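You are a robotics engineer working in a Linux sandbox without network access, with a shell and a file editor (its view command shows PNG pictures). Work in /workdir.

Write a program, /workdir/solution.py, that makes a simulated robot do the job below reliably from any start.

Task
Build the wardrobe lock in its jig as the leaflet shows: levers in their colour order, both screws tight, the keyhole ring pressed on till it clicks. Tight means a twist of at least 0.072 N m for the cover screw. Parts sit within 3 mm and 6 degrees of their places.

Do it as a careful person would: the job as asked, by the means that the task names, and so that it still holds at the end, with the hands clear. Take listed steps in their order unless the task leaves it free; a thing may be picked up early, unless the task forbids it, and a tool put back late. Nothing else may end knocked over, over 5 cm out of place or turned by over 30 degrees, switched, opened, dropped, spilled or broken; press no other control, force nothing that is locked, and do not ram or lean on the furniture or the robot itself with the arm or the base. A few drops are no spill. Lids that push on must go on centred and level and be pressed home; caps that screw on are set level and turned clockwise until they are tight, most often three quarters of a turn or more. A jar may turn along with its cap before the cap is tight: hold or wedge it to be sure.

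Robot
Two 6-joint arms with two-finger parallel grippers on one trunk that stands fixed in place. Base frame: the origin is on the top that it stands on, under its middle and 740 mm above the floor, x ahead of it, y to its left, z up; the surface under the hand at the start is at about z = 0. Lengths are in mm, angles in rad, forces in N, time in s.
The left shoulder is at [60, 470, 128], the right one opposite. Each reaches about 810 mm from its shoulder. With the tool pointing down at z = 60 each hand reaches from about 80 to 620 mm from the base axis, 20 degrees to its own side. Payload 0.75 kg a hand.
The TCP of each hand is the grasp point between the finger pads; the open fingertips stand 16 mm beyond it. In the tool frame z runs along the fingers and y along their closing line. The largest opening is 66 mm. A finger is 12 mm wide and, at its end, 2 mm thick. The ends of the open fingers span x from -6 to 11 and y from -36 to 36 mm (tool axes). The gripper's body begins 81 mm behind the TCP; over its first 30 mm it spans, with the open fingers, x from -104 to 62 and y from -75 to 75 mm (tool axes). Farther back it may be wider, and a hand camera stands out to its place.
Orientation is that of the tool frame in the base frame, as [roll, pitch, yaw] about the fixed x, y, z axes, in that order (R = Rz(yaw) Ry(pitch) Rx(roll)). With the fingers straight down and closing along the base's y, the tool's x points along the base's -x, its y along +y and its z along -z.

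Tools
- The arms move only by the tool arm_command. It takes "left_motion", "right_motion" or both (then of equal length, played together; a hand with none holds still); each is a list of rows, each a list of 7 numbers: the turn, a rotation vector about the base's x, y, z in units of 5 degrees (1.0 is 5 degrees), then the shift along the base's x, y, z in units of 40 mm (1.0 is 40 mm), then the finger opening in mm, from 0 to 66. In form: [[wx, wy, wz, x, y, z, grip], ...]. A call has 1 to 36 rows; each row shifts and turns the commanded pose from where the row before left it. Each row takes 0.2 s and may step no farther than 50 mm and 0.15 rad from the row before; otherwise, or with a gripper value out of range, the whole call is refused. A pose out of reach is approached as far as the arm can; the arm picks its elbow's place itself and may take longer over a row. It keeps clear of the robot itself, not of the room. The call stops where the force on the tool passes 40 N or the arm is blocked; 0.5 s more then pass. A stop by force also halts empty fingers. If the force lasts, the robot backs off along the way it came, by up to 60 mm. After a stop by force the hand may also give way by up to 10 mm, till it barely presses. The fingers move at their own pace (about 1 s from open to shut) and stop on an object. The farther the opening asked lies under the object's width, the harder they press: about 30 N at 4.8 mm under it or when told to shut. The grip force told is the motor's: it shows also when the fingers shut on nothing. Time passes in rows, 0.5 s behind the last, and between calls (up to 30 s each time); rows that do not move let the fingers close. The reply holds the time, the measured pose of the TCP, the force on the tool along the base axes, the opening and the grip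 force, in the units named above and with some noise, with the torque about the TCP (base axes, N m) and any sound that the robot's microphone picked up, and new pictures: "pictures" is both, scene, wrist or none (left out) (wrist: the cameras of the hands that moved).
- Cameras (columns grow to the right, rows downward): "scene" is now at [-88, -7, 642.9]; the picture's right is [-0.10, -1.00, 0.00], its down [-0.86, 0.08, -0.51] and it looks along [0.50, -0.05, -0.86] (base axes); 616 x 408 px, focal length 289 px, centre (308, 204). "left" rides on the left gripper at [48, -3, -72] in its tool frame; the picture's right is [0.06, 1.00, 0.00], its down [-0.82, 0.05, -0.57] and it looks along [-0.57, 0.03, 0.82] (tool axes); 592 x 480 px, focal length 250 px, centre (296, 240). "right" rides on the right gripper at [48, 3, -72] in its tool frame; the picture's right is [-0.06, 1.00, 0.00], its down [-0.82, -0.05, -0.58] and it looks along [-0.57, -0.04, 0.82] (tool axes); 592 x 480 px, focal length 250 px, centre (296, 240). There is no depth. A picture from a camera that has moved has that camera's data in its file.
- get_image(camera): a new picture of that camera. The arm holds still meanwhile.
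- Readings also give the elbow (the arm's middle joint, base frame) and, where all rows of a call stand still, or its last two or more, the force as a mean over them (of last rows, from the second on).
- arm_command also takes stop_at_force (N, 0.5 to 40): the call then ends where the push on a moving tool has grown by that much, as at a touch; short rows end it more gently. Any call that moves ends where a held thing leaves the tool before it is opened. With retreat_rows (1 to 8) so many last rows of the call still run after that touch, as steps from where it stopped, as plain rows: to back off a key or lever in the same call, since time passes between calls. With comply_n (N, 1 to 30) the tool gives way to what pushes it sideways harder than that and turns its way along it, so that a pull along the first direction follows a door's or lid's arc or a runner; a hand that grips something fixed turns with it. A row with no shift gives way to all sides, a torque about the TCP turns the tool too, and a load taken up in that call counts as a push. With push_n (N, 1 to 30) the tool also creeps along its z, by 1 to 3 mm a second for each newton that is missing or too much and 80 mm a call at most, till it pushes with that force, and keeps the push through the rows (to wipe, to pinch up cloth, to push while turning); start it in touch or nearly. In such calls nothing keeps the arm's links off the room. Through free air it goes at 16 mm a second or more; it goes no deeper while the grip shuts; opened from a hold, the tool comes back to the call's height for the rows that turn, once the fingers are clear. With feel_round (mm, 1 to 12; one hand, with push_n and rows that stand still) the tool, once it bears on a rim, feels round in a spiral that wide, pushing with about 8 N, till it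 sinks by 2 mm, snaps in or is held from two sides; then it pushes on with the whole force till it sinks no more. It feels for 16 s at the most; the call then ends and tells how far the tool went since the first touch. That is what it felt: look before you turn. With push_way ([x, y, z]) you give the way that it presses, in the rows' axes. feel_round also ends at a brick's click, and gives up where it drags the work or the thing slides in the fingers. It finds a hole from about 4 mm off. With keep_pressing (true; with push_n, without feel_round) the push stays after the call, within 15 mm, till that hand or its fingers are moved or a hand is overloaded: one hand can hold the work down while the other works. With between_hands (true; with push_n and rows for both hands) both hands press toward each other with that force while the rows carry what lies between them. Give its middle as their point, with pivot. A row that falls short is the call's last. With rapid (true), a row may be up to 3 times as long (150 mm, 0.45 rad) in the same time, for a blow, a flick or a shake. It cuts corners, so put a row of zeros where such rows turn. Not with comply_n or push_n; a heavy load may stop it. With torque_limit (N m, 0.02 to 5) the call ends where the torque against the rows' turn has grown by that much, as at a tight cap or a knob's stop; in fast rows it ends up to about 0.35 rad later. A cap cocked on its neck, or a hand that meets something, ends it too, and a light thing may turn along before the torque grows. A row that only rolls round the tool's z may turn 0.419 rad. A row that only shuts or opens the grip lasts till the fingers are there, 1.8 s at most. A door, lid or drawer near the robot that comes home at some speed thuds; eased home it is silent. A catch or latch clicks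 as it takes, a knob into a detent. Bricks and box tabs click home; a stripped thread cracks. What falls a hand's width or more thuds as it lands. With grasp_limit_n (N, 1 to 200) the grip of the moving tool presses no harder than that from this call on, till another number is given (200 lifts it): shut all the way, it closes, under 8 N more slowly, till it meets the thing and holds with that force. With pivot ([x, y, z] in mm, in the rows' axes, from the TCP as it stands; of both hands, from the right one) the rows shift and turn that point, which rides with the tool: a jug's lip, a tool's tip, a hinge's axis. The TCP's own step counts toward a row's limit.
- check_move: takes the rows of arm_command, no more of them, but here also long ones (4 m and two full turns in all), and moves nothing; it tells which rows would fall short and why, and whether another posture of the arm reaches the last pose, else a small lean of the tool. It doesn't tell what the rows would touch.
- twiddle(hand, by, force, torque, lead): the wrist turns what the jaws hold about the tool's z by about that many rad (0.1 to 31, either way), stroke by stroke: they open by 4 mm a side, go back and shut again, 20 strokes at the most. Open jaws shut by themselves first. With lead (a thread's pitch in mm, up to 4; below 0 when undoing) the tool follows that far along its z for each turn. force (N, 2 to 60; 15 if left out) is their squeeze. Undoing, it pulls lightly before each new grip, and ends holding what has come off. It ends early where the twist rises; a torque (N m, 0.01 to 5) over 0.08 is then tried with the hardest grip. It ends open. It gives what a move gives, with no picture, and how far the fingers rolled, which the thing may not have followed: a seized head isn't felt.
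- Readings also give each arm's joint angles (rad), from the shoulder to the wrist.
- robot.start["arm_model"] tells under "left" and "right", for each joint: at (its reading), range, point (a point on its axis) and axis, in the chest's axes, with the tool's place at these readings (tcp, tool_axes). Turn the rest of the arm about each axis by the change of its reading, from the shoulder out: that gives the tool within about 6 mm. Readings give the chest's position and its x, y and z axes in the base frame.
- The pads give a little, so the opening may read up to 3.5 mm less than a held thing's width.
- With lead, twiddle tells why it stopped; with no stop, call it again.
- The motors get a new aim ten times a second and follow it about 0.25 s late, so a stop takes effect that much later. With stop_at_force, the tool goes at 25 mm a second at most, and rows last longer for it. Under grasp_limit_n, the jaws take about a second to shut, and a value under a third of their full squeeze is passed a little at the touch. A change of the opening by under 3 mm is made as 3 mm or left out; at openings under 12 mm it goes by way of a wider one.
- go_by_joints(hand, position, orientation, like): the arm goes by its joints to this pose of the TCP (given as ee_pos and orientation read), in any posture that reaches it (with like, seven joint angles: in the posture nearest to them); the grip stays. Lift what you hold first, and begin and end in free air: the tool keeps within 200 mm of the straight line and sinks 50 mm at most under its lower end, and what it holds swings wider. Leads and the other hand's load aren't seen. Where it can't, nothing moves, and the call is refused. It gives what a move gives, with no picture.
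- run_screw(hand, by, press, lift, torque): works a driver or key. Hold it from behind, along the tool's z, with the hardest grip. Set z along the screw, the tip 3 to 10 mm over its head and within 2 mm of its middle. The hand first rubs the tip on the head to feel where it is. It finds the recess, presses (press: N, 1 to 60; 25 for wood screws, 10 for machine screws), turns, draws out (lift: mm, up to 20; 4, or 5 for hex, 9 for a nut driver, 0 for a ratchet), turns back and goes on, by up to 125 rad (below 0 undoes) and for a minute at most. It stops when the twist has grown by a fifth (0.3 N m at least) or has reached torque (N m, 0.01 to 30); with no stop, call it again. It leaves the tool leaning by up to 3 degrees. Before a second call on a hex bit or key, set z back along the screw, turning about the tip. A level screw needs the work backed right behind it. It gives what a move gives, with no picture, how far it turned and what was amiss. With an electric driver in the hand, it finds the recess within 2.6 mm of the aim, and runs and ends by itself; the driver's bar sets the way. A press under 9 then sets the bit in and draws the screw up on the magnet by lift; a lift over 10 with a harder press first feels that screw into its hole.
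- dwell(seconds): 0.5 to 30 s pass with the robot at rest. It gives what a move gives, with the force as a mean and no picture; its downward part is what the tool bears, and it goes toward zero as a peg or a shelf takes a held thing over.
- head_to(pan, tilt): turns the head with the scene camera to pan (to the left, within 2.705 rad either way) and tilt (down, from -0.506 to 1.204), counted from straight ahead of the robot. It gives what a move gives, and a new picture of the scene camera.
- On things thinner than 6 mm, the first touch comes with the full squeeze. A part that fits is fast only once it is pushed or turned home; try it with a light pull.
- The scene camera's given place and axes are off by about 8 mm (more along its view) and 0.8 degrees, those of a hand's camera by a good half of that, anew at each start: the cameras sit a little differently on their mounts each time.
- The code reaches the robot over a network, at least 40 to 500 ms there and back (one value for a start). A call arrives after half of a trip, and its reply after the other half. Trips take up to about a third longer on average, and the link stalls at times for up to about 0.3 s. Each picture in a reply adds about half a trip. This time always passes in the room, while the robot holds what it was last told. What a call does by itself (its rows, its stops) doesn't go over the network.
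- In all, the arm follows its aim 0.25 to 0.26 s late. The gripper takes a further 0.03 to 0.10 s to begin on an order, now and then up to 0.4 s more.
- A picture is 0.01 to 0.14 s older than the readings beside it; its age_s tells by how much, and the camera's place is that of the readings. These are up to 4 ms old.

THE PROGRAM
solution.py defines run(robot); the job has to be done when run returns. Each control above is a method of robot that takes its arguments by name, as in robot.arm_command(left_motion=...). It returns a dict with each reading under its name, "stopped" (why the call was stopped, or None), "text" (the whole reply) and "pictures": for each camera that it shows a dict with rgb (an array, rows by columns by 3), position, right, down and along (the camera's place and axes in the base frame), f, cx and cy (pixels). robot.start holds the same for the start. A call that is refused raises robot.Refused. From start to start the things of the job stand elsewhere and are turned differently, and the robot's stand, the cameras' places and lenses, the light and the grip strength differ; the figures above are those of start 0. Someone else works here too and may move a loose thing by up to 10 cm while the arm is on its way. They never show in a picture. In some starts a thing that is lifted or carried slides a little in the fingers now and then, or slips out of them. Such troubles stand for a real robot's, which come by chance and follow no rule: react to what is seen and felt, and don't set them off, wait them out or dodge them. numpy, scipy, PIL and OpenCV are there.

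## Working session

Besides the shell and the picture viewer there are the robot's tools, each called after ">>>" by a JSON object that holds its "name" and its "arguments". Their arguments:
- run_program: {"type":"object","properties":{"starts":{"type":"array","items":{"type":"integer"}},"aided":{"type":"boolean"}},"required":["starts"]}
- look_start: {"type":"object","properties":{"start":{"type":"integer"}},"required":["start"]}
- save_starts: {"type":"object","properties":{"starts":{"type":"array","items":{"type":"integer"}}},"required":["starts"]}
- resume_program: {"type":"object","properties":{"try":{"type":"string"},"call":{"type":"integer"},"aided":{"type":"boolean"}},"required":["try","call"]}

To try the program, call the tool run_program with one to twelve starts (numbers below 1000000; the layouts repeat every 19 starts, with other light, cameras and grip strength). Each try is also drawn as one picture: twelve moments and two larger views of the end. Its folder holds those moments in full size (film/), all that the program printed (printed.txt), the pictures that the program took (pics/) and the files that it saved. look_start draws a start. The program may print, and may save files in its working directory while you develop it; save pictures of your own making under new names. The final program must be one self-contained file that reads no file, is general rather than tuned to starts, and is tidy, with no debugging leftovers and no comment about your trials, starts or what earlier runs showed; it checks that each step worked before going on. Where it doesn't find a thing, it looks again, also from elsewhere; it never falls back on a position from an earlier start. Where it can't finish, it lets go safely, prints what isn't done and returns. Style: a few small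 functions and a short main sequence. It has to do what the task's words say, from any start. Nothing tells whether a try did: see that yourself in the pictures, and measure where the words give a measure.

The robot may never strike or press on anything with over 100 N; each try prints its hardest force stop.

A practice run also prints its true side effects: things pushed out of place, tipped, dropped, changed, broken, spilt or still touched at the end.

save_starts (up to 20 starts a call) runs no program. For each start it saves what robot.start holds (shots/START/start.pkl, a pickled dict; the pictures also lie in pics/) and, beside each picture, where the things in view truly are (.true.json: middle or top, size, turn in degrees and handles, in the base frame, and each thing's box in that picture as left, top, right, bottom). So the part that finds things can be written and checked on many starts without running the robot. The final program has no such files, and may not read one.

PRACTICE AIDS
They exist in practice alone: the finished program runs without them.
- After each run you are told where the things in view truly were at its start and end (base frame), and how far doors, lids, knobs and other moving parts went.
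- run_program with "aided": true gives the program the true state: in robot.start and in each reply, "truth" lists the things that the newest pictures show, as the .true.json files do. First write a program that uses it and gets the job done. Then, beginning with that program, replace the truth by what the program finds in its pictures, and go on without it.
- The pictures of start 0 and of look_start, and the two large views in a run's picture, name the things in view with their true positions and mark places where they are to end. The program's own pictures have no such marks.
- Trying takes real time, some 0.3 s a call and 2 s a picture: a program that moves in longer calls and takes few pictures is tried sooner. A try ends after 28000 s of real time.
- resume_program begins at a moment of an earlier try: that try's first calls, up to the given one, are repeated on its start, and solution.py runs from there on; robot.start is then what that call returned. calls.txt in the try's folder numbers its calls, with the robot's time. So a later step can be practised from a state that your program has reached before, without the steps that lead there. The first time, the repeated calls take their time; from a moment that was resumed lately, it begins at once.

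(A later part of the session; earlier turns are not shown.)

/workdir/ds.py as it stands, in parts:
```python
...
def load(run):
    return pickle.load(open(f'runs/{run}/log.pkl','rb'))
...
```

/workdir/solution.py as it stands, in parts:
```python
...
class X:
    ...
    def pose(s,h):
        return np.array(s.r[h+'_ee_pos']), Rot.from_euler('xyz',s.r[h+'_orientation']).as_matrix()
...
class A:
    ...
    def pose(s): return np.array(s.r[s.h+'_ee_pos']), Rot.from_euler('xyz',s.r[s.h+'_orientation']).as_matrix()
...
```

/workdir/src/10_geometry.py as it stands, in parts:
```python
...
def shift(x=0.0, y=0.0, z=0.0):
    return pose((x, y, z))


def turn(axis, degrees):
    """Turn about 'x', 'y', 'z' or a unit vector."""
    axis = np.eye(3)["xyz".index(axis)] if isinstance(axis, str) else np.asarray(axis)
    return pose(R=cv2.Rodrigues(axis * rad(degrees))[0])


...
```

View /workdir/v/a.png

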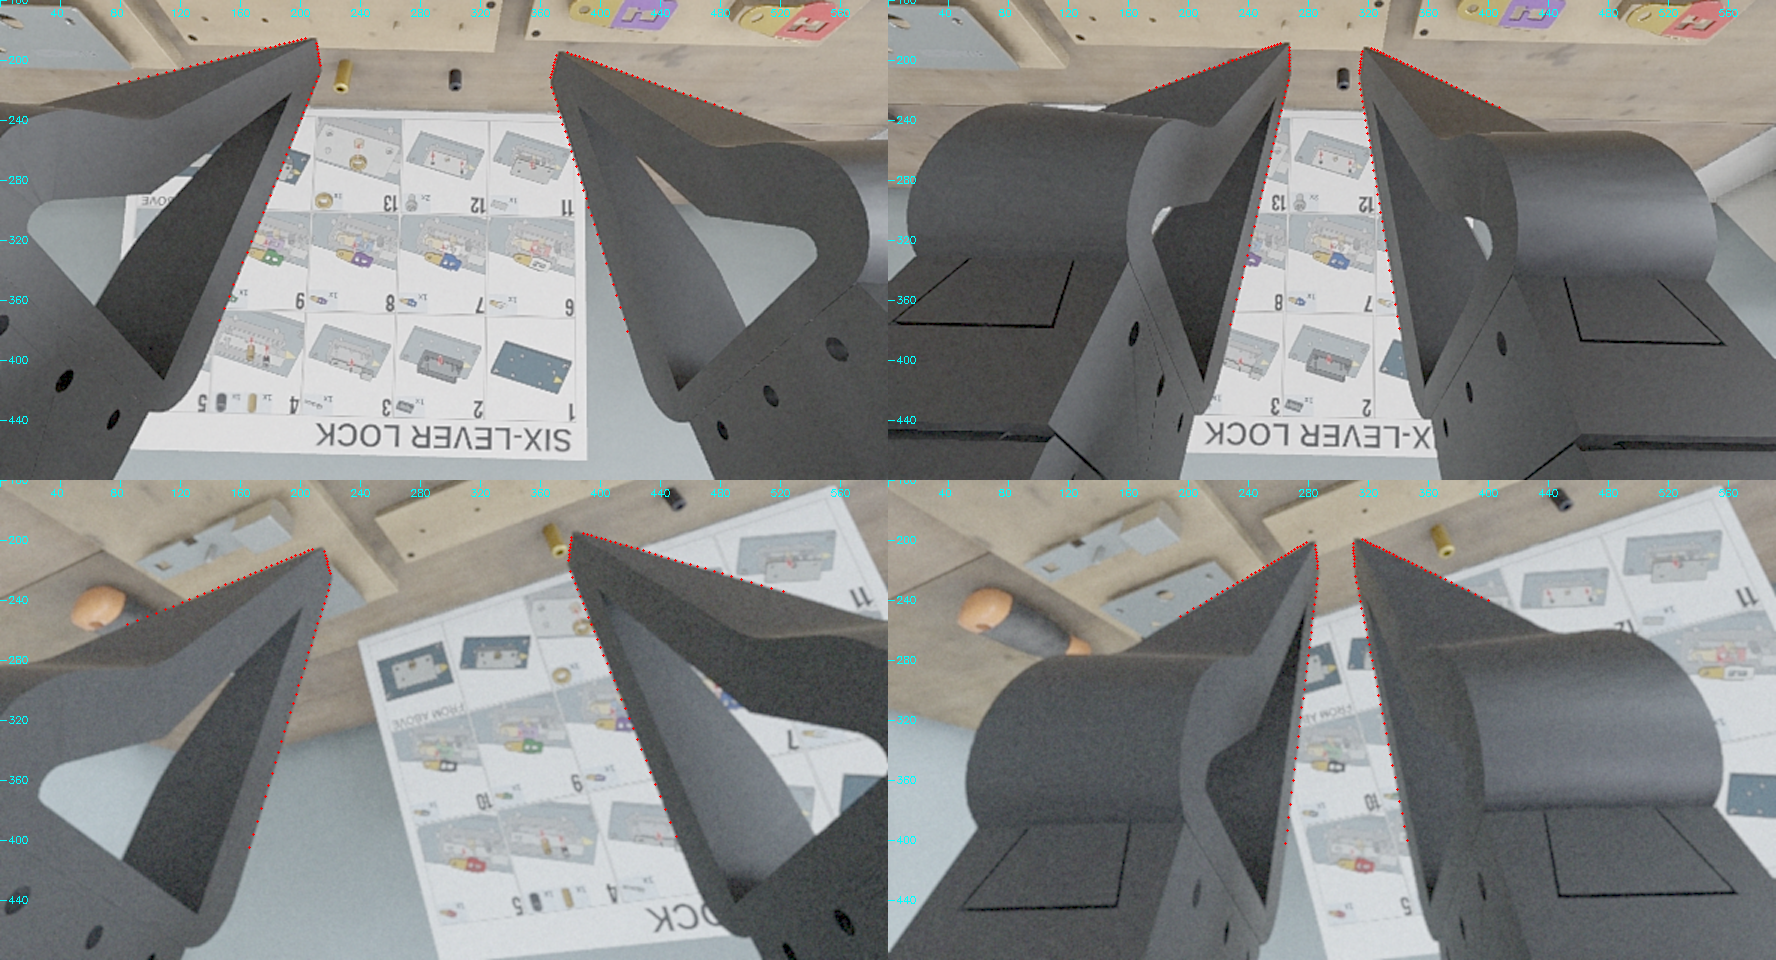

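```bash
cd /workdir; cat > src/40_kin.py <<'E'


# ---------------------------------------------------------------- kinematics

JOINTS = [0, 1, 3, 4, 5, 6]
TIP = np.array([3.0, 0.0, 16.0])
DOWN = turn("y", 180)


def spin_z(a):
    c, s = np.cos(a), np.sin(a)
    return np.array([[c, -s, 0], [s, c, 0], [0, 0, 1]])


def spin_y(a):
    c, s = np.cos(a), np.sin(a)
    return np.array([[c, 0, s], [0, 1, 0], [-s, 0, c]])


class Chain:
    """An arm's six joints: waist, shoulder, elbow and a spherical wrist."""

    def __init__(self, start, hand):
        model = start["arm_model"][hand]
        points = np.array(model["point"]) + start["chest position"]
        self.shoulder, elbow, wrist = points[1], points[3], points[5]
        self.sense = np.sign(model["axis"][0][2])
        self.upper, self.fore = norm(elbow - self.shoulder), norm(wrist - elbow)
        self.hand = norm(np.array(model["tcp"]) + start["chest position"] - wrist)
        upper = elbow - self.shoulder
        out = np.cross(model["axis"][1], (0, 0, 1))
        self.crank = np.arctan2(upper @ out, upper[2]) - model["at"][1]

    def frames(self, q):
        """The joints' places and axes, and the tool's pose."""
        s = self.sense
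        waist = spin_z(s * q[0])
        elbow = self.shoulder + waist @ spin_y(q[1] + self.crank)[:, 2] * self.upper
        fore = waist @ spin_y(q[1] + q[2])
        wrist = elbow + fore[:, 2] * self.fore
        rolled = fore @ spin_z(s * q[3])
        R = rolled @ spin_y(q[4]) @ spin_z(s * q[5])
        places = np.array([self.shoulder, self.shoulder, elbow, wrist, wrist, wrist])
        axes = np.array([(0, 0, s), waist[:, 1], waist[:, 1], s * fore[:, 2], rolled[:, 1], s * R[:, 2]])
        return places, axes, pose(wrist + R[:, 2] * self.hand, R)

    def tool(self, q):
        return self.frames(q)[2]

    def joints(self, T, roll=0.0):
        """The elbow-up joint angles for a tool pose, with the last one nearest to roll."""
        d = T[:3, 3] - T[:3, 2] * self.hand - self.shoulder
        bearing, reach, a, b = np.arctan2(d[1], d[0]), norm(d), self.upper, self.fore
        bend = np.arccos(np.clip((reach ** 2 - a ** 2 - b ** 2) / (2 * a * b), -1, 1))
        lean = np.arctan2(norm(d[:2]), d[2]) - np.arctan2(b * np.sin(bend), a + b * np.cos(bend))
        W = (spin_z(bearing) @ spin_y(lean + bend)).T @ T[:3, :3]
        s = self.sense
        last = s * np.arctan2(W[2, 1], -W[2, 0])
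        return np.array([s * bearing, lean - self.crank, bend + self.crank, s * np.arctan2(W[1, 2], W[0, 2]),
                         np.arccos(np.clip(W[2, 2], -1, 1)), roll + (last - roll + np.pi) % (2 * np.pi) - np.pi])
E
cat > arm1.py <<'E'

import pickle
np.set_printoptions(precision=2,suppress=True,linewidth=150)
LOW=np.array([-1.2,-0.25,0.5,-1.3,0.35,-2.95]); HIGH=np.array([2.2,1.15,2.9,1.3,2.1,2.95])
class A:
    def __init__(s,robot,h,log):
        s.robot=robot; s.h=h; s.k=Chain(robot.start,h); s.r=robot.start; s.grip=66; s.log=log
        s.qc=s.q()
    def T(s): return pose(s.r[s.h+'_ee_pos'], Rotation.from_euler('xyz',s.r[s.h+'_orientation']).as_matrix())
    def q(s): return s.k.joints(s.T(),s.r[s.h+'_joint angles'][6])
    def rows(s,q,n=None,lift=0):
        T0,T1=s.k.tool(s.qc),s.k.tool(q)
        n=n or int(max(1,np.ceil((norm(T1[:3,3]-T0[:3,3])+2*lift)/30),np.ceil(np.abs(q-s.qc).sum()/0.14)))
        out=[]; P=T0
        for t in np.arange(1,n+1)/n:
            T=pose(T0[:3,3]*(1-t)+T1[:3,3]*t+[0,0,lift*np.sin(np.pi*t)],s.k.tool(s.qc*(1-t)+q*t)[:3,:3])
            out.append([*map(float,Rotation.from_matrix(T[:3,:3]@P[:3,:3].T).as_rotvec()/rad(5)),*map(float,(T[:3,3]-P[:3,3])/40),s.grip]); P=T
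        s.qc=np.array(q); return out
    def hold(s,n=1): return [[0]*6+[s.grip]]*n
    def send(s,rows,**k):
        while len(rows)>36: s.r=s.robot.arm_command(**{s.h+'_motion':rows[:36]}); rows=rows[36:]
        s.r=s.robot.arm_command(**{s.h+'_motion':rows},**k); s.log.append(dict(s.r,h=s.h,qc=s.qc.copy(),q=s.q()))
        if s.r['stopped']: print(s.r['stopped']); s.qc=s.q()
        return s.r
    def view(s,tag,target,yaw,tilt,dist,roll=0,pic='wrist'):
        T=turn('z',yaw)@turn('y',tilt)@turn('x',roll)@DOWN
        T[:3,3]=np.array(target)-T[:3,:3]@(TIP+np.array([-0.57,0,0.82])*dist)
        q=s.k.joints(T)
        if (q<LOW).any() or (q>HIGH).any(): return False
        s.send(s.rows(q,lift=min(50,.3*norm(T[:3,3]-s.T()[:3,3])))+s.hold(),pictures=pic); s.log[-1]['tag']=tag; return True
    def park(s):
        s.send(s.rows(s.k.joints(shift(380,-420*s.k.sense,230)@DOWN),lift=40))
E
cat src/00* src/10* src/40* arm1.py > solution.py; cat >> solution.py <<'E'
def run(robot):
    log=[]; L=A(robot,'left',log); R=A(robot,'right',log)
    tr={t['name']:t['centre'] for t in robot.start['truth']}
    c=tr['lock cover']; J=np.array([round((c[0]-138)/50)*50,round((c[1]+190)/50)*50+30,10.]); print('jig',J)
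    rng=np.random.default_rng(1)
    L.park(); R.park()
    for a in (R,L):
        n=0
        for yaw in np.tile(np.arange(-170,180,20),3):
            if n>=22: break
            if a.view('jig',J+[*rng.uniform(-40,40,2),0],yaw,rng.uniform(-25,30),rng.uniform(70,150),rng.uniform(-20,20)): n+=1
        q0=a.k.joints(shift(J[0],J[1]-80*a.k.sense,120)@turn('z',90*a.k.sense)@DOWN); T0=a.k.tool(q0)
        a.send(a.rows(q0,lift=30))
        for name,n in [('up15',1),('up15',2),('up15',5),('up30',3),('joint',2)]:
            E=[];D=[];Q=[]
            for i in range(8):
                T=pose(rng.uniform(-1.5,1.5,3))@T0; q=a.k.joints(T)
                qa=q+np.array([15,-50,20,25,25,25])*1e-3 if name=='joint' else a.k.joints(shift(0,0,int(name[2:])+15)@T)
                a.send(a.rows(qa,2)+a.hold(2)+a.rows(q,n)); E.append(a.T()[:3,3]-T[:3,3]); Q.append(a.q()-q)
                T2=shift(0,0,-8)@T; a.send(a.rows(a.k.joints(T2),n)); D.append(a.T()[:3,3]-T2[:3,3])
            E,D=np.array(E),np.array(D)
            print(a.h,name,n,'err',E.mean(0),'sd',E.std(0),'then',(D-E).mean(0),'sd',(D-E).std(0),'q',np.mean(Q,0)*1e3,np.std(Q,0)*1e3)
        a.park()
    pickle.dump((J,log),open('log.pkl','wb'))
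E
python3 -c "
exec(open('dev.py').read())
st=pickle.load(open('shots/0/start.pkl','rb'))
for h in ('left','right'):
    c=Chain(st,h); T=pose(st[h+'_ee_pos'], Rotation.from_euler('xyz',st[h+'_orientation']).as_matrix()); print(vars(c),c.joints(T),st[h+'_joint angles'],np.abs(c.tool(c.joints(T))-T).max())
"
```

```text
{'shoulder': array([ 59.9, 469.9, 128.1]), 'sense': np.float64(-1.0), 'upper': np.float64(305.9104771007361), 'fore': np.float64(299.9433279804703), 'hand': np.float64(199.72728907187417), 'crank': np.float64(0.19595184741369298)} [ 0.95  0.54  0.83 -0.    1.78  0.95] [0.951, 0.541, 0.0, 0.833, 0.0, 1.785, 0.949] 5.684341886080802e-14
{'shoulder': array([  59.9, -470.1,  128.1]), 'sense': np.float64(1.0), 'upper': np.float64(305.9450604275218), 'fore': np.float64(299.95022920477993), 'hand': np.float64(199.7139454319603), 'crank': np.float64(0.19613093636114684)} [ 0.88  0.17  1.32 -0.    1.67  0.88] [0.883, 0.166, 0.0, 1.316, 0.0, 1.672, 0.883] 5.684341886080802e-14
```

>>> {"name": "run_program", "arguments": {"starts": [3,9,11], "aided": true}}

```text
start 3: the program ran to its end; ended at 518 s after 214 calls; force stops 0; side effects: none; picture: runs/007_start3/film.png
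truly, at the start (base frame, mm): lock case middle [214.0, -266.0, 27.0], turned 90.0 degrees; lock bolt middle [313.0, -239.0, 31.0], turned -90.0 degrees; guide sleeve middle [155.0, 87.0, 9.0], turned 66.0 degrees; key barrel middle [328.0, 73.0, 14.0], turned 80.0 degrees; red lock lever middle [352.0, 250.0, 23.0], turned -90.0 degrees; white lock lever middle [233.0, 178.0, 23.0], turned -93.0 degrees; blue lock lever middle [293.0, 250.0, 23.0], turned -89.0 degrees; purple lock lever middle [352.0, 158.0, 23.0], turned -90.0 degrees; green lock lever middle [230.0, 258.0, 23.0], turned -90.0 degrees; black lock lever middle [295.0, 169.0, 23.0], turned -89.0 degrees; lock cover middle [388.0, -247.0, 23.0], turned -90.0 degrees; cover screw middle [462.0, -295.0, 4.0], turned -47.0 degrees; keyhole ring middle [442.0, -14.0, 4.0], turned 49.0 degrees; lock leaflet middle [582.0, -30.0, 133.0], turned -90.0 degrees; cross screwdriver middle [378.0, -397.0, 15.0], turned 26.0 degrees; new spring middle [243.0, 510.0, 20.0], turned -90.0 degrees
truly, at the end (base frame, mm): lock case middle [214.0, -266.0, 27.0], turned 90.0 degrees; lock bolt middle [313.0, -239.0, 31.0], turned -90.0 degrees; guide sleeve middle [155.0, 87.0, 9.0], turned 66.0 degrees; key barrel middle [328.0, 73.0, 14.0], turned 80.0 degrees; red lock lever middle [352.0, 250.0, 23.0], turned -90.0 degrees; white lock lever middle [233.0, 178.0, 23.0], turned -93.0 degrees; blue lock lever middle [293.0, 250.0, 23.0], turned -89.0 degrees; purple lock lever middle [352.0, 158.0, 23.0], turned -90.0 degrees; green lock lever middle [230.0, 258.0, 23.0], turned -90.0 degrees; black lock lever middle [295.0, 169.0, 23.0], turned -89.0 degrees; lock cover middle [388.0, -247.0, 23.0], turned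 -90.0 degrees; keyhole ring middle [442.0, -14.0, 4.0], turned 49.0 degrees; cross screwdriver middle [378.0, -397.0, 15.0], turned 26.0 degrees; new spring middle [243.0, 510.0, 20.0], turned -90.0 degrees; handle leaflet middle [582.0, 690.0, 133.0], turned -90.0 degrees
jig [250. -20.  10.]
right up15 1 err [-4.08  4.72  4.21] sd [0.66 0.52 1.46] then [ 0.05 -0.01  2.05] sd [0.28 0.4  0.61] q [  3.9    7.28 -24.98  21.54  23.41  -1.66] [1.44 3.12 2.06 0.4  1.91 1.47]
right up15 2 err [-4.19  4.56  3.28] sd [0.63 0.72 1.02] then [0.04 0.13 2.36] sd [0.27 0.76 0.86] q [  3.84   8.74 -23.87  21.82  22.82  -1.69] [1.98 3.22 2.56 0.46 2.04 2.11]
right up15 5 err [-4.01  4.98  3.46] sd [0.4  0.49 1.08] then [-0.05 -0.23  2.4 ] sd [0.3  0.59 0.93] q [  3.94   8.47 -24.14  21.8   20.96  -1.16] [1.1  2.06 1.94 0.43 1.26 1.39]
right up30 3 err [-4.07  5.43  5.41] sd [0.78 0.41 1.08] then [-0.26 -0.45  0.34] sd [0.43 0.62 0.82] q [  4.62   4.93 -25.74  21.66  21.35  -0.41] [1.75 2.18 3.18 0.47 3.08 1.7 ]
right joint 2 err [-7.4   1.69  1.07] sd [0.6  0.56 0.67] then [2.3  3.59 3.93] sd [0.3  0.23 0.52] q [ 6.85  2.23 -6.69 23.5  18.72  1.98] [1.68 2.13 3.81 1.17 3.11 2.1 ]
left up15 1 err [-0.73  2.74  1.97] sd [0.7  0.69 2.24] then [-0.25  0.47  1.46] sd [0.29 0.4  0.5 ] q [-11.59   2.    -9.52  24.14  26.81 -13.81] [2.32 3.57 3.4  2.19 2.62 2.59]
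left up15 2 err [-2.04  2.56  0.26] sd [0.8  0.32 1.6 ] then [ 0.13 -0.04  2.79] sd [0.13 0.32 0.4 ] q [ -8.22   2.34  -4.21  22.84  21.64 -10.37] [1.44 2.33 4.01 0.39 2.69 2.06]
left up15 5 err [-1.27  2.54  1.53] sd [0.37 0.53 1.39] then [-0.15  0.31  2.01] sd [0.23 0.59 0.9 ] q [ -9.69   0.66  -5.96  22.7   22.35 -11.91] [0.94 3.21 2.98 0.79 1.62 1.33]
left up30 3 err [-1.58  2.68  2.55] sd [0.71 0.19 1.7 ] then [-0.06  0.25  1.7 ] sd [0.21 0.3  0.58] q [ -9.54  -2.56  -4.49  23.54  21.81 -11.25] [1.31 4.07 2.46 0.49 1.86 1.83]
left joint 2 err [-4.52  6.5   3.52] sd [0.61 0.47 0.53] then [ 2.32 -3.61  4.16] sd [0.35 0.37 0.35] q [ -8.54 -19.28  17.95  26.45  15.73 -10.29] [1.54 2.13 3.76 1.34 3.86 2.97]

start 9: the program ran to its end; ended at 458 s after 214 calls; force stops 0; side effects: none; picture: runs/007_start9/film.png
truly, at the start (base frame, mm): lock case middle [221.0, -225.0, 27.0], turned -83.0 degrees; lock bolt middle [313.0, -239.0, 31.0], turned -90.0 degrees; guide sleeve middle [431.0, 110.0, 9.0], turned -53.0 degrees; key barrel middle [455.0, -220.0, 14.0], turned -58.0 degrees; red lock lever middle [351.0, 258.0, 23.0], turned -90.0 degrees; white lock lever middle [232.0, 158.0, 23.0], turned -90.0 degrees; blue lock lever middle [293.0, 265.0, 23.0], turned -87.0 degrees; purple lock lever middle [355.0, 162.0, 23.0], turned -84.0 degrees; green lock lever middle [236.0, 260.0, 23.0], turned -89.0 degrees; black lock lever middle [292.0, 162.0, 23.0], turned -94.0 degrees; lock cover middle [388.0, -245.0, 23.0], turned -87.0 degrees; keyhole ring middle [390.0, 62.0, 13.0], turned -147.0 degrees; lock leaflet middle [582.0, -30.0, 133.0], turned -90.0 degrees; cross screwdriver middle [436.0, -352.0, 15.0], turned -2.0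 degrees; new spring middle [243.0, 510.0, 20.0], turned -90.0 degrees
truly, at the end (base frame, mm): lock case middle [221.0, -225.0, 27.0], turned -83.0 degrees; lock bolt middle [313.0, -239.0, 31.0], turned -90.0 degrees; guide sleeve middle [431.0, 110.0, 9.0], turned -53.0 degrees; key barrel middle [455.0, -220.0, 14.0], turned -58.0 degrees; red lock lever middle [351.0, 258.0, 23.0], turned -90.0 degrees; white lock lever middle [232.0, 158.0, 23.0], turned -90.0 degrees; blue lock lever middle [293.0, 265.0, 23.0], turned -87.0 degrees; purple lock lever middle [355.0, 162.0, 23.0], turned -84.0 degrees; green lock lever middle [236.0, 260.0, 23.0], turned -89.0 degrees; black lock lever middle [292.0, 162.0, 23.0], turned -94.0 degrees; lock cover middle [388.0, -245.0, 23.0], turned -87.0 degrees; cover screw middle [106.0, -43.0, 4.0], turned 116.0 degrees; cover screw middle [451.0, -9.0, 4.0], turned 87.0 degrees; keyhole ring middle [390.0, 62.0, 13.0], turned -147.0 degrees; cross screwdriver middle [436.0, -352.0, 15.0], turned -2.0 degrees; new spring middle [243.0, 510.0, 20.0], turned -90.0 degrees
jig [250. -20.  10.]
right up15 1 err [-5.32  1.65  3.28] sd [0.96 0.93 2.06] then [0.05 0.22 2.54] sd [0.37 0.63 1.75] q [  4.87   1.08 -12.82  17.96  22.88   2.39] [2.01 4.03 5.53 0.56 2.66 1.66]
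right up15 2 err [-4.94  1.55  0.89] sd [0.43 0.45 1.31] then [-0.03  0.14  3.04] sd [0.19 0.38 0.55] q [  3.95   6.48 -12.3   17.98  21.63   1.32] [1.15 4.15 2.1  0.38 1.34 1.41]
right up15 5 err [-4.75  2.17  3.  ] sd [0.72 0.46 1.37] then [-0.1  -0.6   2.44] sd [0.37 0.55 0.93] q [  4.09   2.54 -13.96  18.26  20.93   1.71] [1.6  1.88 3.28 0.38 2.6  1.4 ]
right up30 3 err [-5.22  1.64  3.41] sd [0.86 0.41 1.18] then [0.13 0.41 1.95] sd [0.17 0.33 0.9 ] q [  4.59  -0.57 -10.88  18.16  20.03   2.11] [2.03 2.01 2.59 0.52 1.56 1.88]
right joint 2 err [-8.36 -0.26  0.59] sd [0.62 0.42 0.49] then [2.18 3.21 3.67] sd [0.53 0.45 0.49] q [ 6.4  -4.58  4.79 24.44 13.46  2.63] [1.28 3.   3.6  1.25 2.66 3.83]
left up15 1 err [-1.33  2.7   0.78] sd [1.05 0.75 1.21] then [0.15 0.12 2.11] sd [0.32 0.51 0.67] q [ -9.58   3.67  -8.04  22.36  25.87 -14.06] [2.12 2.41 4.64 0.6  2.32 2.17]
left up15 2 err [-1.83  2.71  1.11] sd [0.59 0.33 1.24] then [0.01 0.02 2.43] sd [0.3  0.63 1.1 ] q [ -8.88   0.98  -5.02  23.04  23.04 -13.56] [1.03 3.04 3.08 0.54 1.86 1.06]
left up15 5 err [-2.23  2.83  2.36] sd [0.43 0.71 1.88] then [ 0.25 -0.14  3.18] sd [0.49 0.84 1.06] q [ -7.87  -3.26  -2.79  22.33  21.53 -11.91] [0.93 2.88 3.25 0.78 1.09 1.08]
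left up30 3 err [-2.15  2.83  3.87] sd [0.72 0.63 2.09] then [ 0.13 -0.14  2.24] sd [0.41 0.35 1.03] q [ -8.07  -6.61  -2.81  22.42  21.5  -13.3 ] [1.74 4.03 3.97 0.31 3.01 1.58]
left joint 2 err [-5.65  6.11  3.22] sd [0.35 0.51 0.49] then [ 2.27 -3.7   4.26] sd [0.31 0.3  0.64] q [ -5.   -18.92  18.38  24.52  15.7  -10.33] [1.08 2.7  4.92 1.16 4.46 2.1 ]

start 11: the program ran to its end; ended at 460 s after 214 calls; force stops 0; side effects: none; picture: runs/007_start11/film.png
truly, at the start (base frame, mm): lock case middle [268.0, -181.0, 27.0], turned -146.0 degrees; lock bolt middle [363.0, -189.0, 31.0], turned -90.0 degrees; guide sleeve middle [488.0, 88.0, 9.0], turned -96.0 degrees; key barrel middle [203.0, 160.0, 14.0], turned 97.0 degrees; red lock lever middle [406.0, 311.0, 23.0], turned -92.0 degrees; white lock lever middle [282.0, 208.0, 23.0], turned -90.0 degrees; blue lock lever middle [347.0, 309.0, 23.0], turned -84.0 degrees; purple lock lever middle [401.0, 203.0, 23.0], turned -91.0 degrees; green lock lever middle [280.0, 308.0, 23.0], turned -90.0 degrees; black lock lever middle [341.0, 208.0, 23.0], turned -90.0 degrees; lock cover middle [429.0, -193.0, 23.0], turned -91.0 degrees; cover screw middle [492.0, 256.0, 4.0], turned -82.0 degrees; keyhole ring middle [508.0, -236.0, 4.0], turned -108.0 degrees; lock leaflet middle [629.0, 31.0, 133.0], turned -90.0 degrees; cross screwdriver middle [251.0, -364.0, 15.0], turned 7.0 degrees; new spring middle [293.0, 560.0, 20.0], turned -90.0 degrees
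truly, at the end (base frame, mm): lock case middle [268.0, -181.0, 27.0], turned -146.0 degrees; lock bolt middle [363.0, -189.0, 31.0], turned -90.0 degrees; guide sleeve middle [488.0, 88.0, 9.0], turned -96.0 degrees; key barrel middle [203.0, 160.0, 14.0], turned 97.0 degrees; red lock lever middle [406.0, 311.0, 23.0], turned -92.0 degrees; white lock lever middle [282.0, 208.0, 23.0], turned -90.0 degrees; blue lock lever middle [347.0, 309.0, 23.0], turned -84.0 degrees; purple lock lever middle [401.0, 203.0, 23.0], turned -91.0 degrees; green lock lever middle [280.0, 308.0, 23.0], turned -90.0 degrees; black lock lever middle [341.0, 208.0, 23.0], turned -90.0 degrees; lock cover middle [429.0, -193.0, 23.0], turned -91.0 degrees; cover screw middle [440.0, -294.0, 4.0], turned 4.0 degrees; keyhole ring middle [508.0, -236.0, 4.0], turned -108.0 degrees; new spring middle [293.0, 560.0, 20.0], turned -90.0 degrees; bridge plate middle [333.0, 740.0, 92.0], turned -90.0 degrees; latch tongue middle [343.0, 740.0, 87.0], turned -90.0 degrees
jig [300.  30.  10.]
right up15 1 err [  8.53 -77.64  91.08] sd [0.8  0.32 2.58] then [-0.14 -0.25 -2.23] sd [0.3  0.16 0.79] q [-121.55  -71.75 -171.74   27.77  477.08   64.3 ] [1.53 2.56 7.07 0.58 4.7  2.03]
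right up15 2 err [  9.05 -77.69  91.13] sd [0.57 0.41 0.95] then [ 0.02  0.2  -0.87] sd [0.32 0.34 0.85] q [-122.45  -70.58 -173.92   27.28  477.55   63.28] [1.25 2.37 3.79 0.3  2.53 1.49]
right up15 5 err [  9.47 -77.78  92.41] sd [0.59 0.42 1.66] then [-0.04 -0.   -1.52] sd [0.35 0.39 1.12] q [-123.13  -72.07 -176.16   27.38  477.84   62.86] [1.27 2.65 4.22 0.54 2.49 1.99]
right up30 3 err [ 10.14 -76.68  85.41] sd [0.36 0.64 1.36] then [-0.26 -0.38 -0.66] sd [0.3  0.33 0.79] q [-122.72  -58.28 -172.25   27.04  474.84   64.24] [1.04 4.1  4.37 0.54 2.97 1.35]
right joint 2 err [  5.23 -80.37  97.06] sd [0.42 0.52 0.56] then [2.17 1.99 2.41] sd [0.25 0.58 1.03] q [-120.14  -93.45 -158.99   30.89  477.52   68.75] [1.64 1.74 2.46 2.65 2.71 1.42]
left up15 1 err [-0.99 -0.8  -0.22] sd [0.71 0.95 1.98] then [-0.09  0.14  2.31] sd [0.12 0.42 0.66] q [ -5.03  10.63 -14.99  17.78  19.91  -8.86] [1.85 4.5  4.72 0.97 2.56 1.69]
left up15 2 err [-1.39 -0.35  0.24] sd [0.39 0.6  0.85] then [ 0.14 -0.04  2.96] sd [0.25 0.35 0.64] q [ -4.75   7.61 -12.04  17.57  18.94  -7.28] [1.27 1.61 2.41 0.76 1.42 1.38]
left up15 5 err [-0.86 -0.11  1.28] sd [0.49 0.68 1.46] then [-0.08  0.03  2.6 ] sd [0.41 0.77 1.31] q [ -6.03   5.19 -12.05  17.48  18.58  -9.43] [1.57 2.27 2.97 0.51 1.98 1.86]
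left up30 3 err [-0.88 -0.05  2.63] sd [0.85 0.78 1.13] then [ 0.16 -0.04  1.68] sd [0.39 0.64 1.19] q [ -6.28   2.02 -11.97  17.91  18.82  -8.53] [1.96 1.75 4.06 0.49 1.98 2.01]
left joint 2 err [-5.24  2.8  -0.54] sd [0.81 0.52 0.53] then [ 2.86 -3.75  4.55] sd [0.29 0.52 0.43] q [-3.08 -5.47 10.27 21.34 12.19 -5.87] [1.86 1.96 2.58 1.61 1.94 3.56]
```

```bash
cd /workdir; ls runs
```

```text
002_start1
003_start0
004_start0
005_start0
006_start10
007_start11
007_start3
007_start9
```

```bash
cd /workdir && ls -la . src runs && cat src/00_head.py src/10_geometry.py src/20_shape.py
```

```text
.:
total 100
drwxr-xr-x  8 agent agent 4096 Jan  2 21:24 .
drwxr-xr-x 22 root  root  4096 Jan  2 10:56 ..
-rw-r--r--  1 agent agent 1175 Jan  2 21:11 arm0.py
-rw-r--r--  1 agent agent 1888 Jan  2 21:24 arm1.py
-rw-r--r--  1 agent agent 1467 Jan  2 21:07 base0.py
-rw-r--r--  1 agent agent 3166 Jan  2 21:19 dev.py
-rw-r--r--  1 agent agent 2269 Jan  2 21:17 ds.py
-rw-r--r--  1 agent agent  572 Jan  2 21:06 dump.py
-rw-r--r--  1 agent agent 2257 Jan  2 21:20 fit_bolt.py
-rw-r--r--  1 agent agent 1728 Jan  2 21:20 fit_case.py
-rw-r--r--  1 agent agent 4513 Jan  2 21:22 fit_finger.py
-rw-r--r--  1 agent agent 1771 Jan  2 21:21 fit_lever.py
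-rw-r--r--  1 agent agent 1084 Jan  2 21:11 kin0.py
-rw-r--r--  1 agent agent  659 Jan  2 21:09 mont.py
drwxr-xr-x  2 agent agent 4096 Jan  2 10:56 pics
drwxr-xr-x 10 agent agent 4096 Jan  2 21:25 runs
drwxr-xr-x 21 agent agent 4096 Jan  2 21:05 shots
-rw-r--r--  1 agent agent 7569 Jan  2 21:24 solution.py
drwxr-xr-x  2 agent agent 4096 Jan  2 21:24 src
drwxr-xr-x  3 agent agent 4096 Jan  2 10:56 start0
-rw-r--r--  1 agent agent 2705 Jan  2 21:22 t.py
-rw-r--r--  1 agent agent  239 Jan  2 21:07 up.py
drwxr-xr-x  2 agent agent 4096 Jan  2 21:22 v

runs:
total 40
drwxr-xr-x 10 agent agent 4096 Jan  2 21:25 .
drwxr-xr-x  8 agent agent 4096 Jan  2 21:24 ..
drwxr-xr-x  3 agent agent 4096 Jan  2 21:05 002_start1
drwxr-xr-x  4 agent agent 4096 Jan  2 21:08 003_start0
drwxr-xr-x  4 agent agent 4096 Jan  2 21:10 004_start0
drwxr-xr-x  4 agent agent 4096 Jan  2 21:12 005_start0
drwxr-xr-x  4 agent agent 4096 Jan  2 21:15 006_start10
drwxr-xr-x  4 agent agent 4096 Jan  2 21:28 007_start11
drwxr-xr-x  4 agent agent 4096 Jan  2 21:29 007_start3
drwxr-xr-x  4 agent agent 4096 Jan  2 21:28 007_start9

src:
total 36
drwxr-xr-x 2 agent agent 4096 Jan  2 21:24 .
drwxr-xr-x 8 agent agent 4096 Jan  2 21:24 ..
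-rw-r--r-- 1 agent agent  509 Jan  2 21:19 00_head.py
-rw-r--r-- 1 agent agent 1106 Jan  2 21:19 10_geometry.py
-rw-r--r-- 1 agent agent 4935 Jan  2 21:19 20_shape.py
-rw-r--r-- 1 agent agent 5489 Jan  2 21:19 30_view.py
-rw-r--r-- 1 agent agent 2610 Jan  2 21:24 40_kin.py
"""Builds the six-lever wardrobe lock in its jig.

Every part is found by fitting its edges to the hand cameras' pictures. The jig is the
world's reference: seeing it calibrates each arm, and every part is steered onto its
seat by measuring the held part and the jig in the same picture.
Lengths are in mm. Poses are 4x4 matrices.
"""
from functools import cached_property

import cv2
import numpy as np
from scipy.spatial.transform import Rotation

inv = np.linalg.inv
norm = np.linalg.norm
rad = np.radians


# ---------------------------------------------------------------- poses

def pose(p=(0, 0, 0), R=np.eye(3)):
    T = np.eye(4)
    T[:3, :3], T[:3, 3] = R, p
    return T


def shift(x=0.0, y=0.0, z=0.0):
    return pose((x, y, z))


def turn(axis, degrees):
    """Turn about 'x', 'y', 'z' or a unit vector."""
    axis = np.eye(3)["xyz".index(axis)] if isinstance(axis, str) else np.asarray(axis)
    return pose(R=cv2.Rodrigues(axis * rad(degrees))[0])


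def from_twist(x):
    return pose(x[:3], cv2.Rodrigues(np.array(x[3:], float))[0])


def to_twist(T):
    return np.r_[T[:3, 3], Rotation.from_matrix(T[:3, :3]).as_rotvec()]


def apply(T, points):
    return np.asarray(points, float) @ T[:3, :3].T + T[:3, 3]


def unit(v):
    return v / np.maximum(norm(v, axis=-1, keepdims=True), 1e-9)


def yaw_of(T):
    return np.degrees(np.arctan2(T[1, 0], T[0, 0]))


def tilt_of(T):
    return np.degrees(np.arccos(np.clip(T[2, 2], -1, 1)))


def spread(xy, z, tilt, yaw):
    """Standard deviations of a pose, from mm and degrees."""
    return np.array([xy, xy, z, rad(tilt), rad(tilt), rad(yaw)])


# ---------------------------------------------------------------- shapes

def arc(x, y, r, a0=0, a1=360):
    a = rad(np.linspace(a0, a1, int(abs(a1 - a0) / 22.5) + 1))
    return [(x + r * c, y + r * s) for c, s in zip(np.cos(a), np.sin(a))]


def box(x0, x1, y0, y1, r=0):
    if not r:
        return [(x0, y0), (x1, y0), (x1, y1), (x0, y1)]
    return (arc(x1 - r, y0 + r, r, -90, 0) + arc(x1 - r, y1 - r, r, 0, 90)
            + arc(x0 + r, y1 - r, r, 90, 180) + arc(x0 + r, y0 + r, r, 180, 270))


def loop(outline, z):
    return [(x, y, z) for x, y in list(outline) + [outline[0]]]


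def sample_line(line, step):
    """Points along a polyline, with their tangents."""
    line = np.array(line, float)
    legs = np.diff(line, axis=0)
    ends = np.cumsum(norm(legs, axis=1))
    count = max(1, int(ends[-1] / step + 0.37))
    at = (np.arange(count) + 0.47) * ends[-1] / count
    leg = np.searchsorted(ends, at)
    along = unit(legs)[leg]
    return line[leg + 1] - along * (ends[leg] - at)[:, None], along


class Shape:
    """A rigid thing's edges, and its solid as a height field to tell what it hides.

    slabs: (z0, z1, outline, *holes). lathes: (x, y, bore, [(radius, z), ...]) from the foot
    up. lines: further edges as polylines. Foot edges are left out unless feet is set.
    """
    CELL = 0.25

    def __init__(self, slabs=(), lathes=(), lines=(), step=1.5, feet=True):
        self.slabs, self.lathes, self.step = slabs, lathes, step
        lines = list(lines)
        for z0, z1, *outlines in slabs:
            lines += [loop(o, z) for o in outlines for z in ((z0, z1) if feet else (z1,))]
        samples = [sample_line(line, step) for line in lines]
        for x, y, bore, profile in lathes:
            for r, z in [profile[0], profile[-1]] + [(bore, profile[-1][1])] * bool(bore):
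                a = np.linspace(0, 2 * np.pi, int(r * 3.1) + 6, endpoint=False)
                c, s, o = np.cos(a), np.sin(a), np.zeros_like(a)
                samples.append((np.c_[x + r * c, y + r * s, z + o], np.c_[-s, c, o]))
        self.points, self.tangents = (np.vstack(part) for part in zip(*samples))

    def edges(self, eye):
        """Edge points and tangents seen from eye, with the outlines of the round parts."""
        samples = [(self.points, self.tangents)]
        for x, y, _, profile in self.lathes:
            to_eye = eye[:2] - (x, y)
            for (r0, z0), (r1, z1) in zip(profile, profile[1:]):
                if z1 - z0 < 1.4:
                    continue
                cosine = (r0 + (r1 - r0) * (eye[2] - z0) / (z1 - z0)) / max(norm(to_eye), 1e-6)
                for side in (-1, 1) if abs(cosine) < 0.9 else ():
                    a = np.arctan2(to_eye[1], to_eye[0]) + side * np.arccos(cosine)
                    ends = [(x + r * np.cos(a), y + r * np.sin(a), z) for r, z in ((r0, z0), (r1, z1))]
                    samples.append(sample_line(ends, min(self.step, 1.5)))
        return (np.vstack(part) for part in zip(*samples))

    @cached_property
    def solid(self):
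        corners = [self.points] + [[(x + k * r, y + k * r, z) for r, z in profile for k in (-1, 1)]
                                   for x, y, _, profile in self.lathes]
        low, high = np.vstack(corners).min(0) - 1, np.vstack(corners).max(0) + 1
        size = ((high - low)[1::-1] / self.CELL).astype(int) + 2
        top, bottom = np.full(size, -1e3, "f4"), np.full(size, 1e3, "f4")
        slabs = list(self.slabs)
        for x, y, bore, profile in self.lathes:
            for (r0, z0), (r1, z1) in zip(profile, profile[1:]):
                slabs.append((z0, z1, arc(x, y, min(r0, r1)), *[arc(x, y, bore)] * bool(bore)))
        for z0, z1, *outlines in slabs:
            mask = np.zeros(size, "u1")
            cv2.fillPoly(mask, [np.int32(np.round((np.array(o) - low[:2]) / self.CELL)) for o in outlines], 1)
            mask = (cv2.erode(mask, np.ones((3, 3))) > 0) & (z1 > z0)
            top[mask], bottom[mask] = np.maximum(top[mask], z1), np.minimum(bottom[mask], z0)
        return low, high, top, bottom

    def hides(self, points, eye):
        """Which of the points (in this shape's frame) the solid hides from eye."""
        low, high, top, bottom = self.solid
        ray = eye - points
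        ray[np.abs(ray) < 1e-9] = 1e-9
        a, b = (low - points) / ray, (high - points) / ray
        near = np.minimum(a, b).max(1).clip(0, 1)
        far = np.maximum(a, b).min(1).clip(0, 1)
        hidden = np.zeros(len(points), bool)
        crossing = far > near
        t = near[crossing, None] + (far - near)[crossing, None] * np.linspace(0.02, 1, 40) ** 1.5
        p = points[crossing, None] + ray[crossing, None] * t[..., None]
        cell = ((p[..., :2] - low[:2]) / self.CELL + 0.5).astype(int)
        i, j = cell[..., 1], cell[..., 0]
        hidden[crossing] = ((p[..., 2] < top[i, j] - 0.1) & (p[..., 2] > bottom[i, j] + 0.1)).any(1)
        return hidden
```

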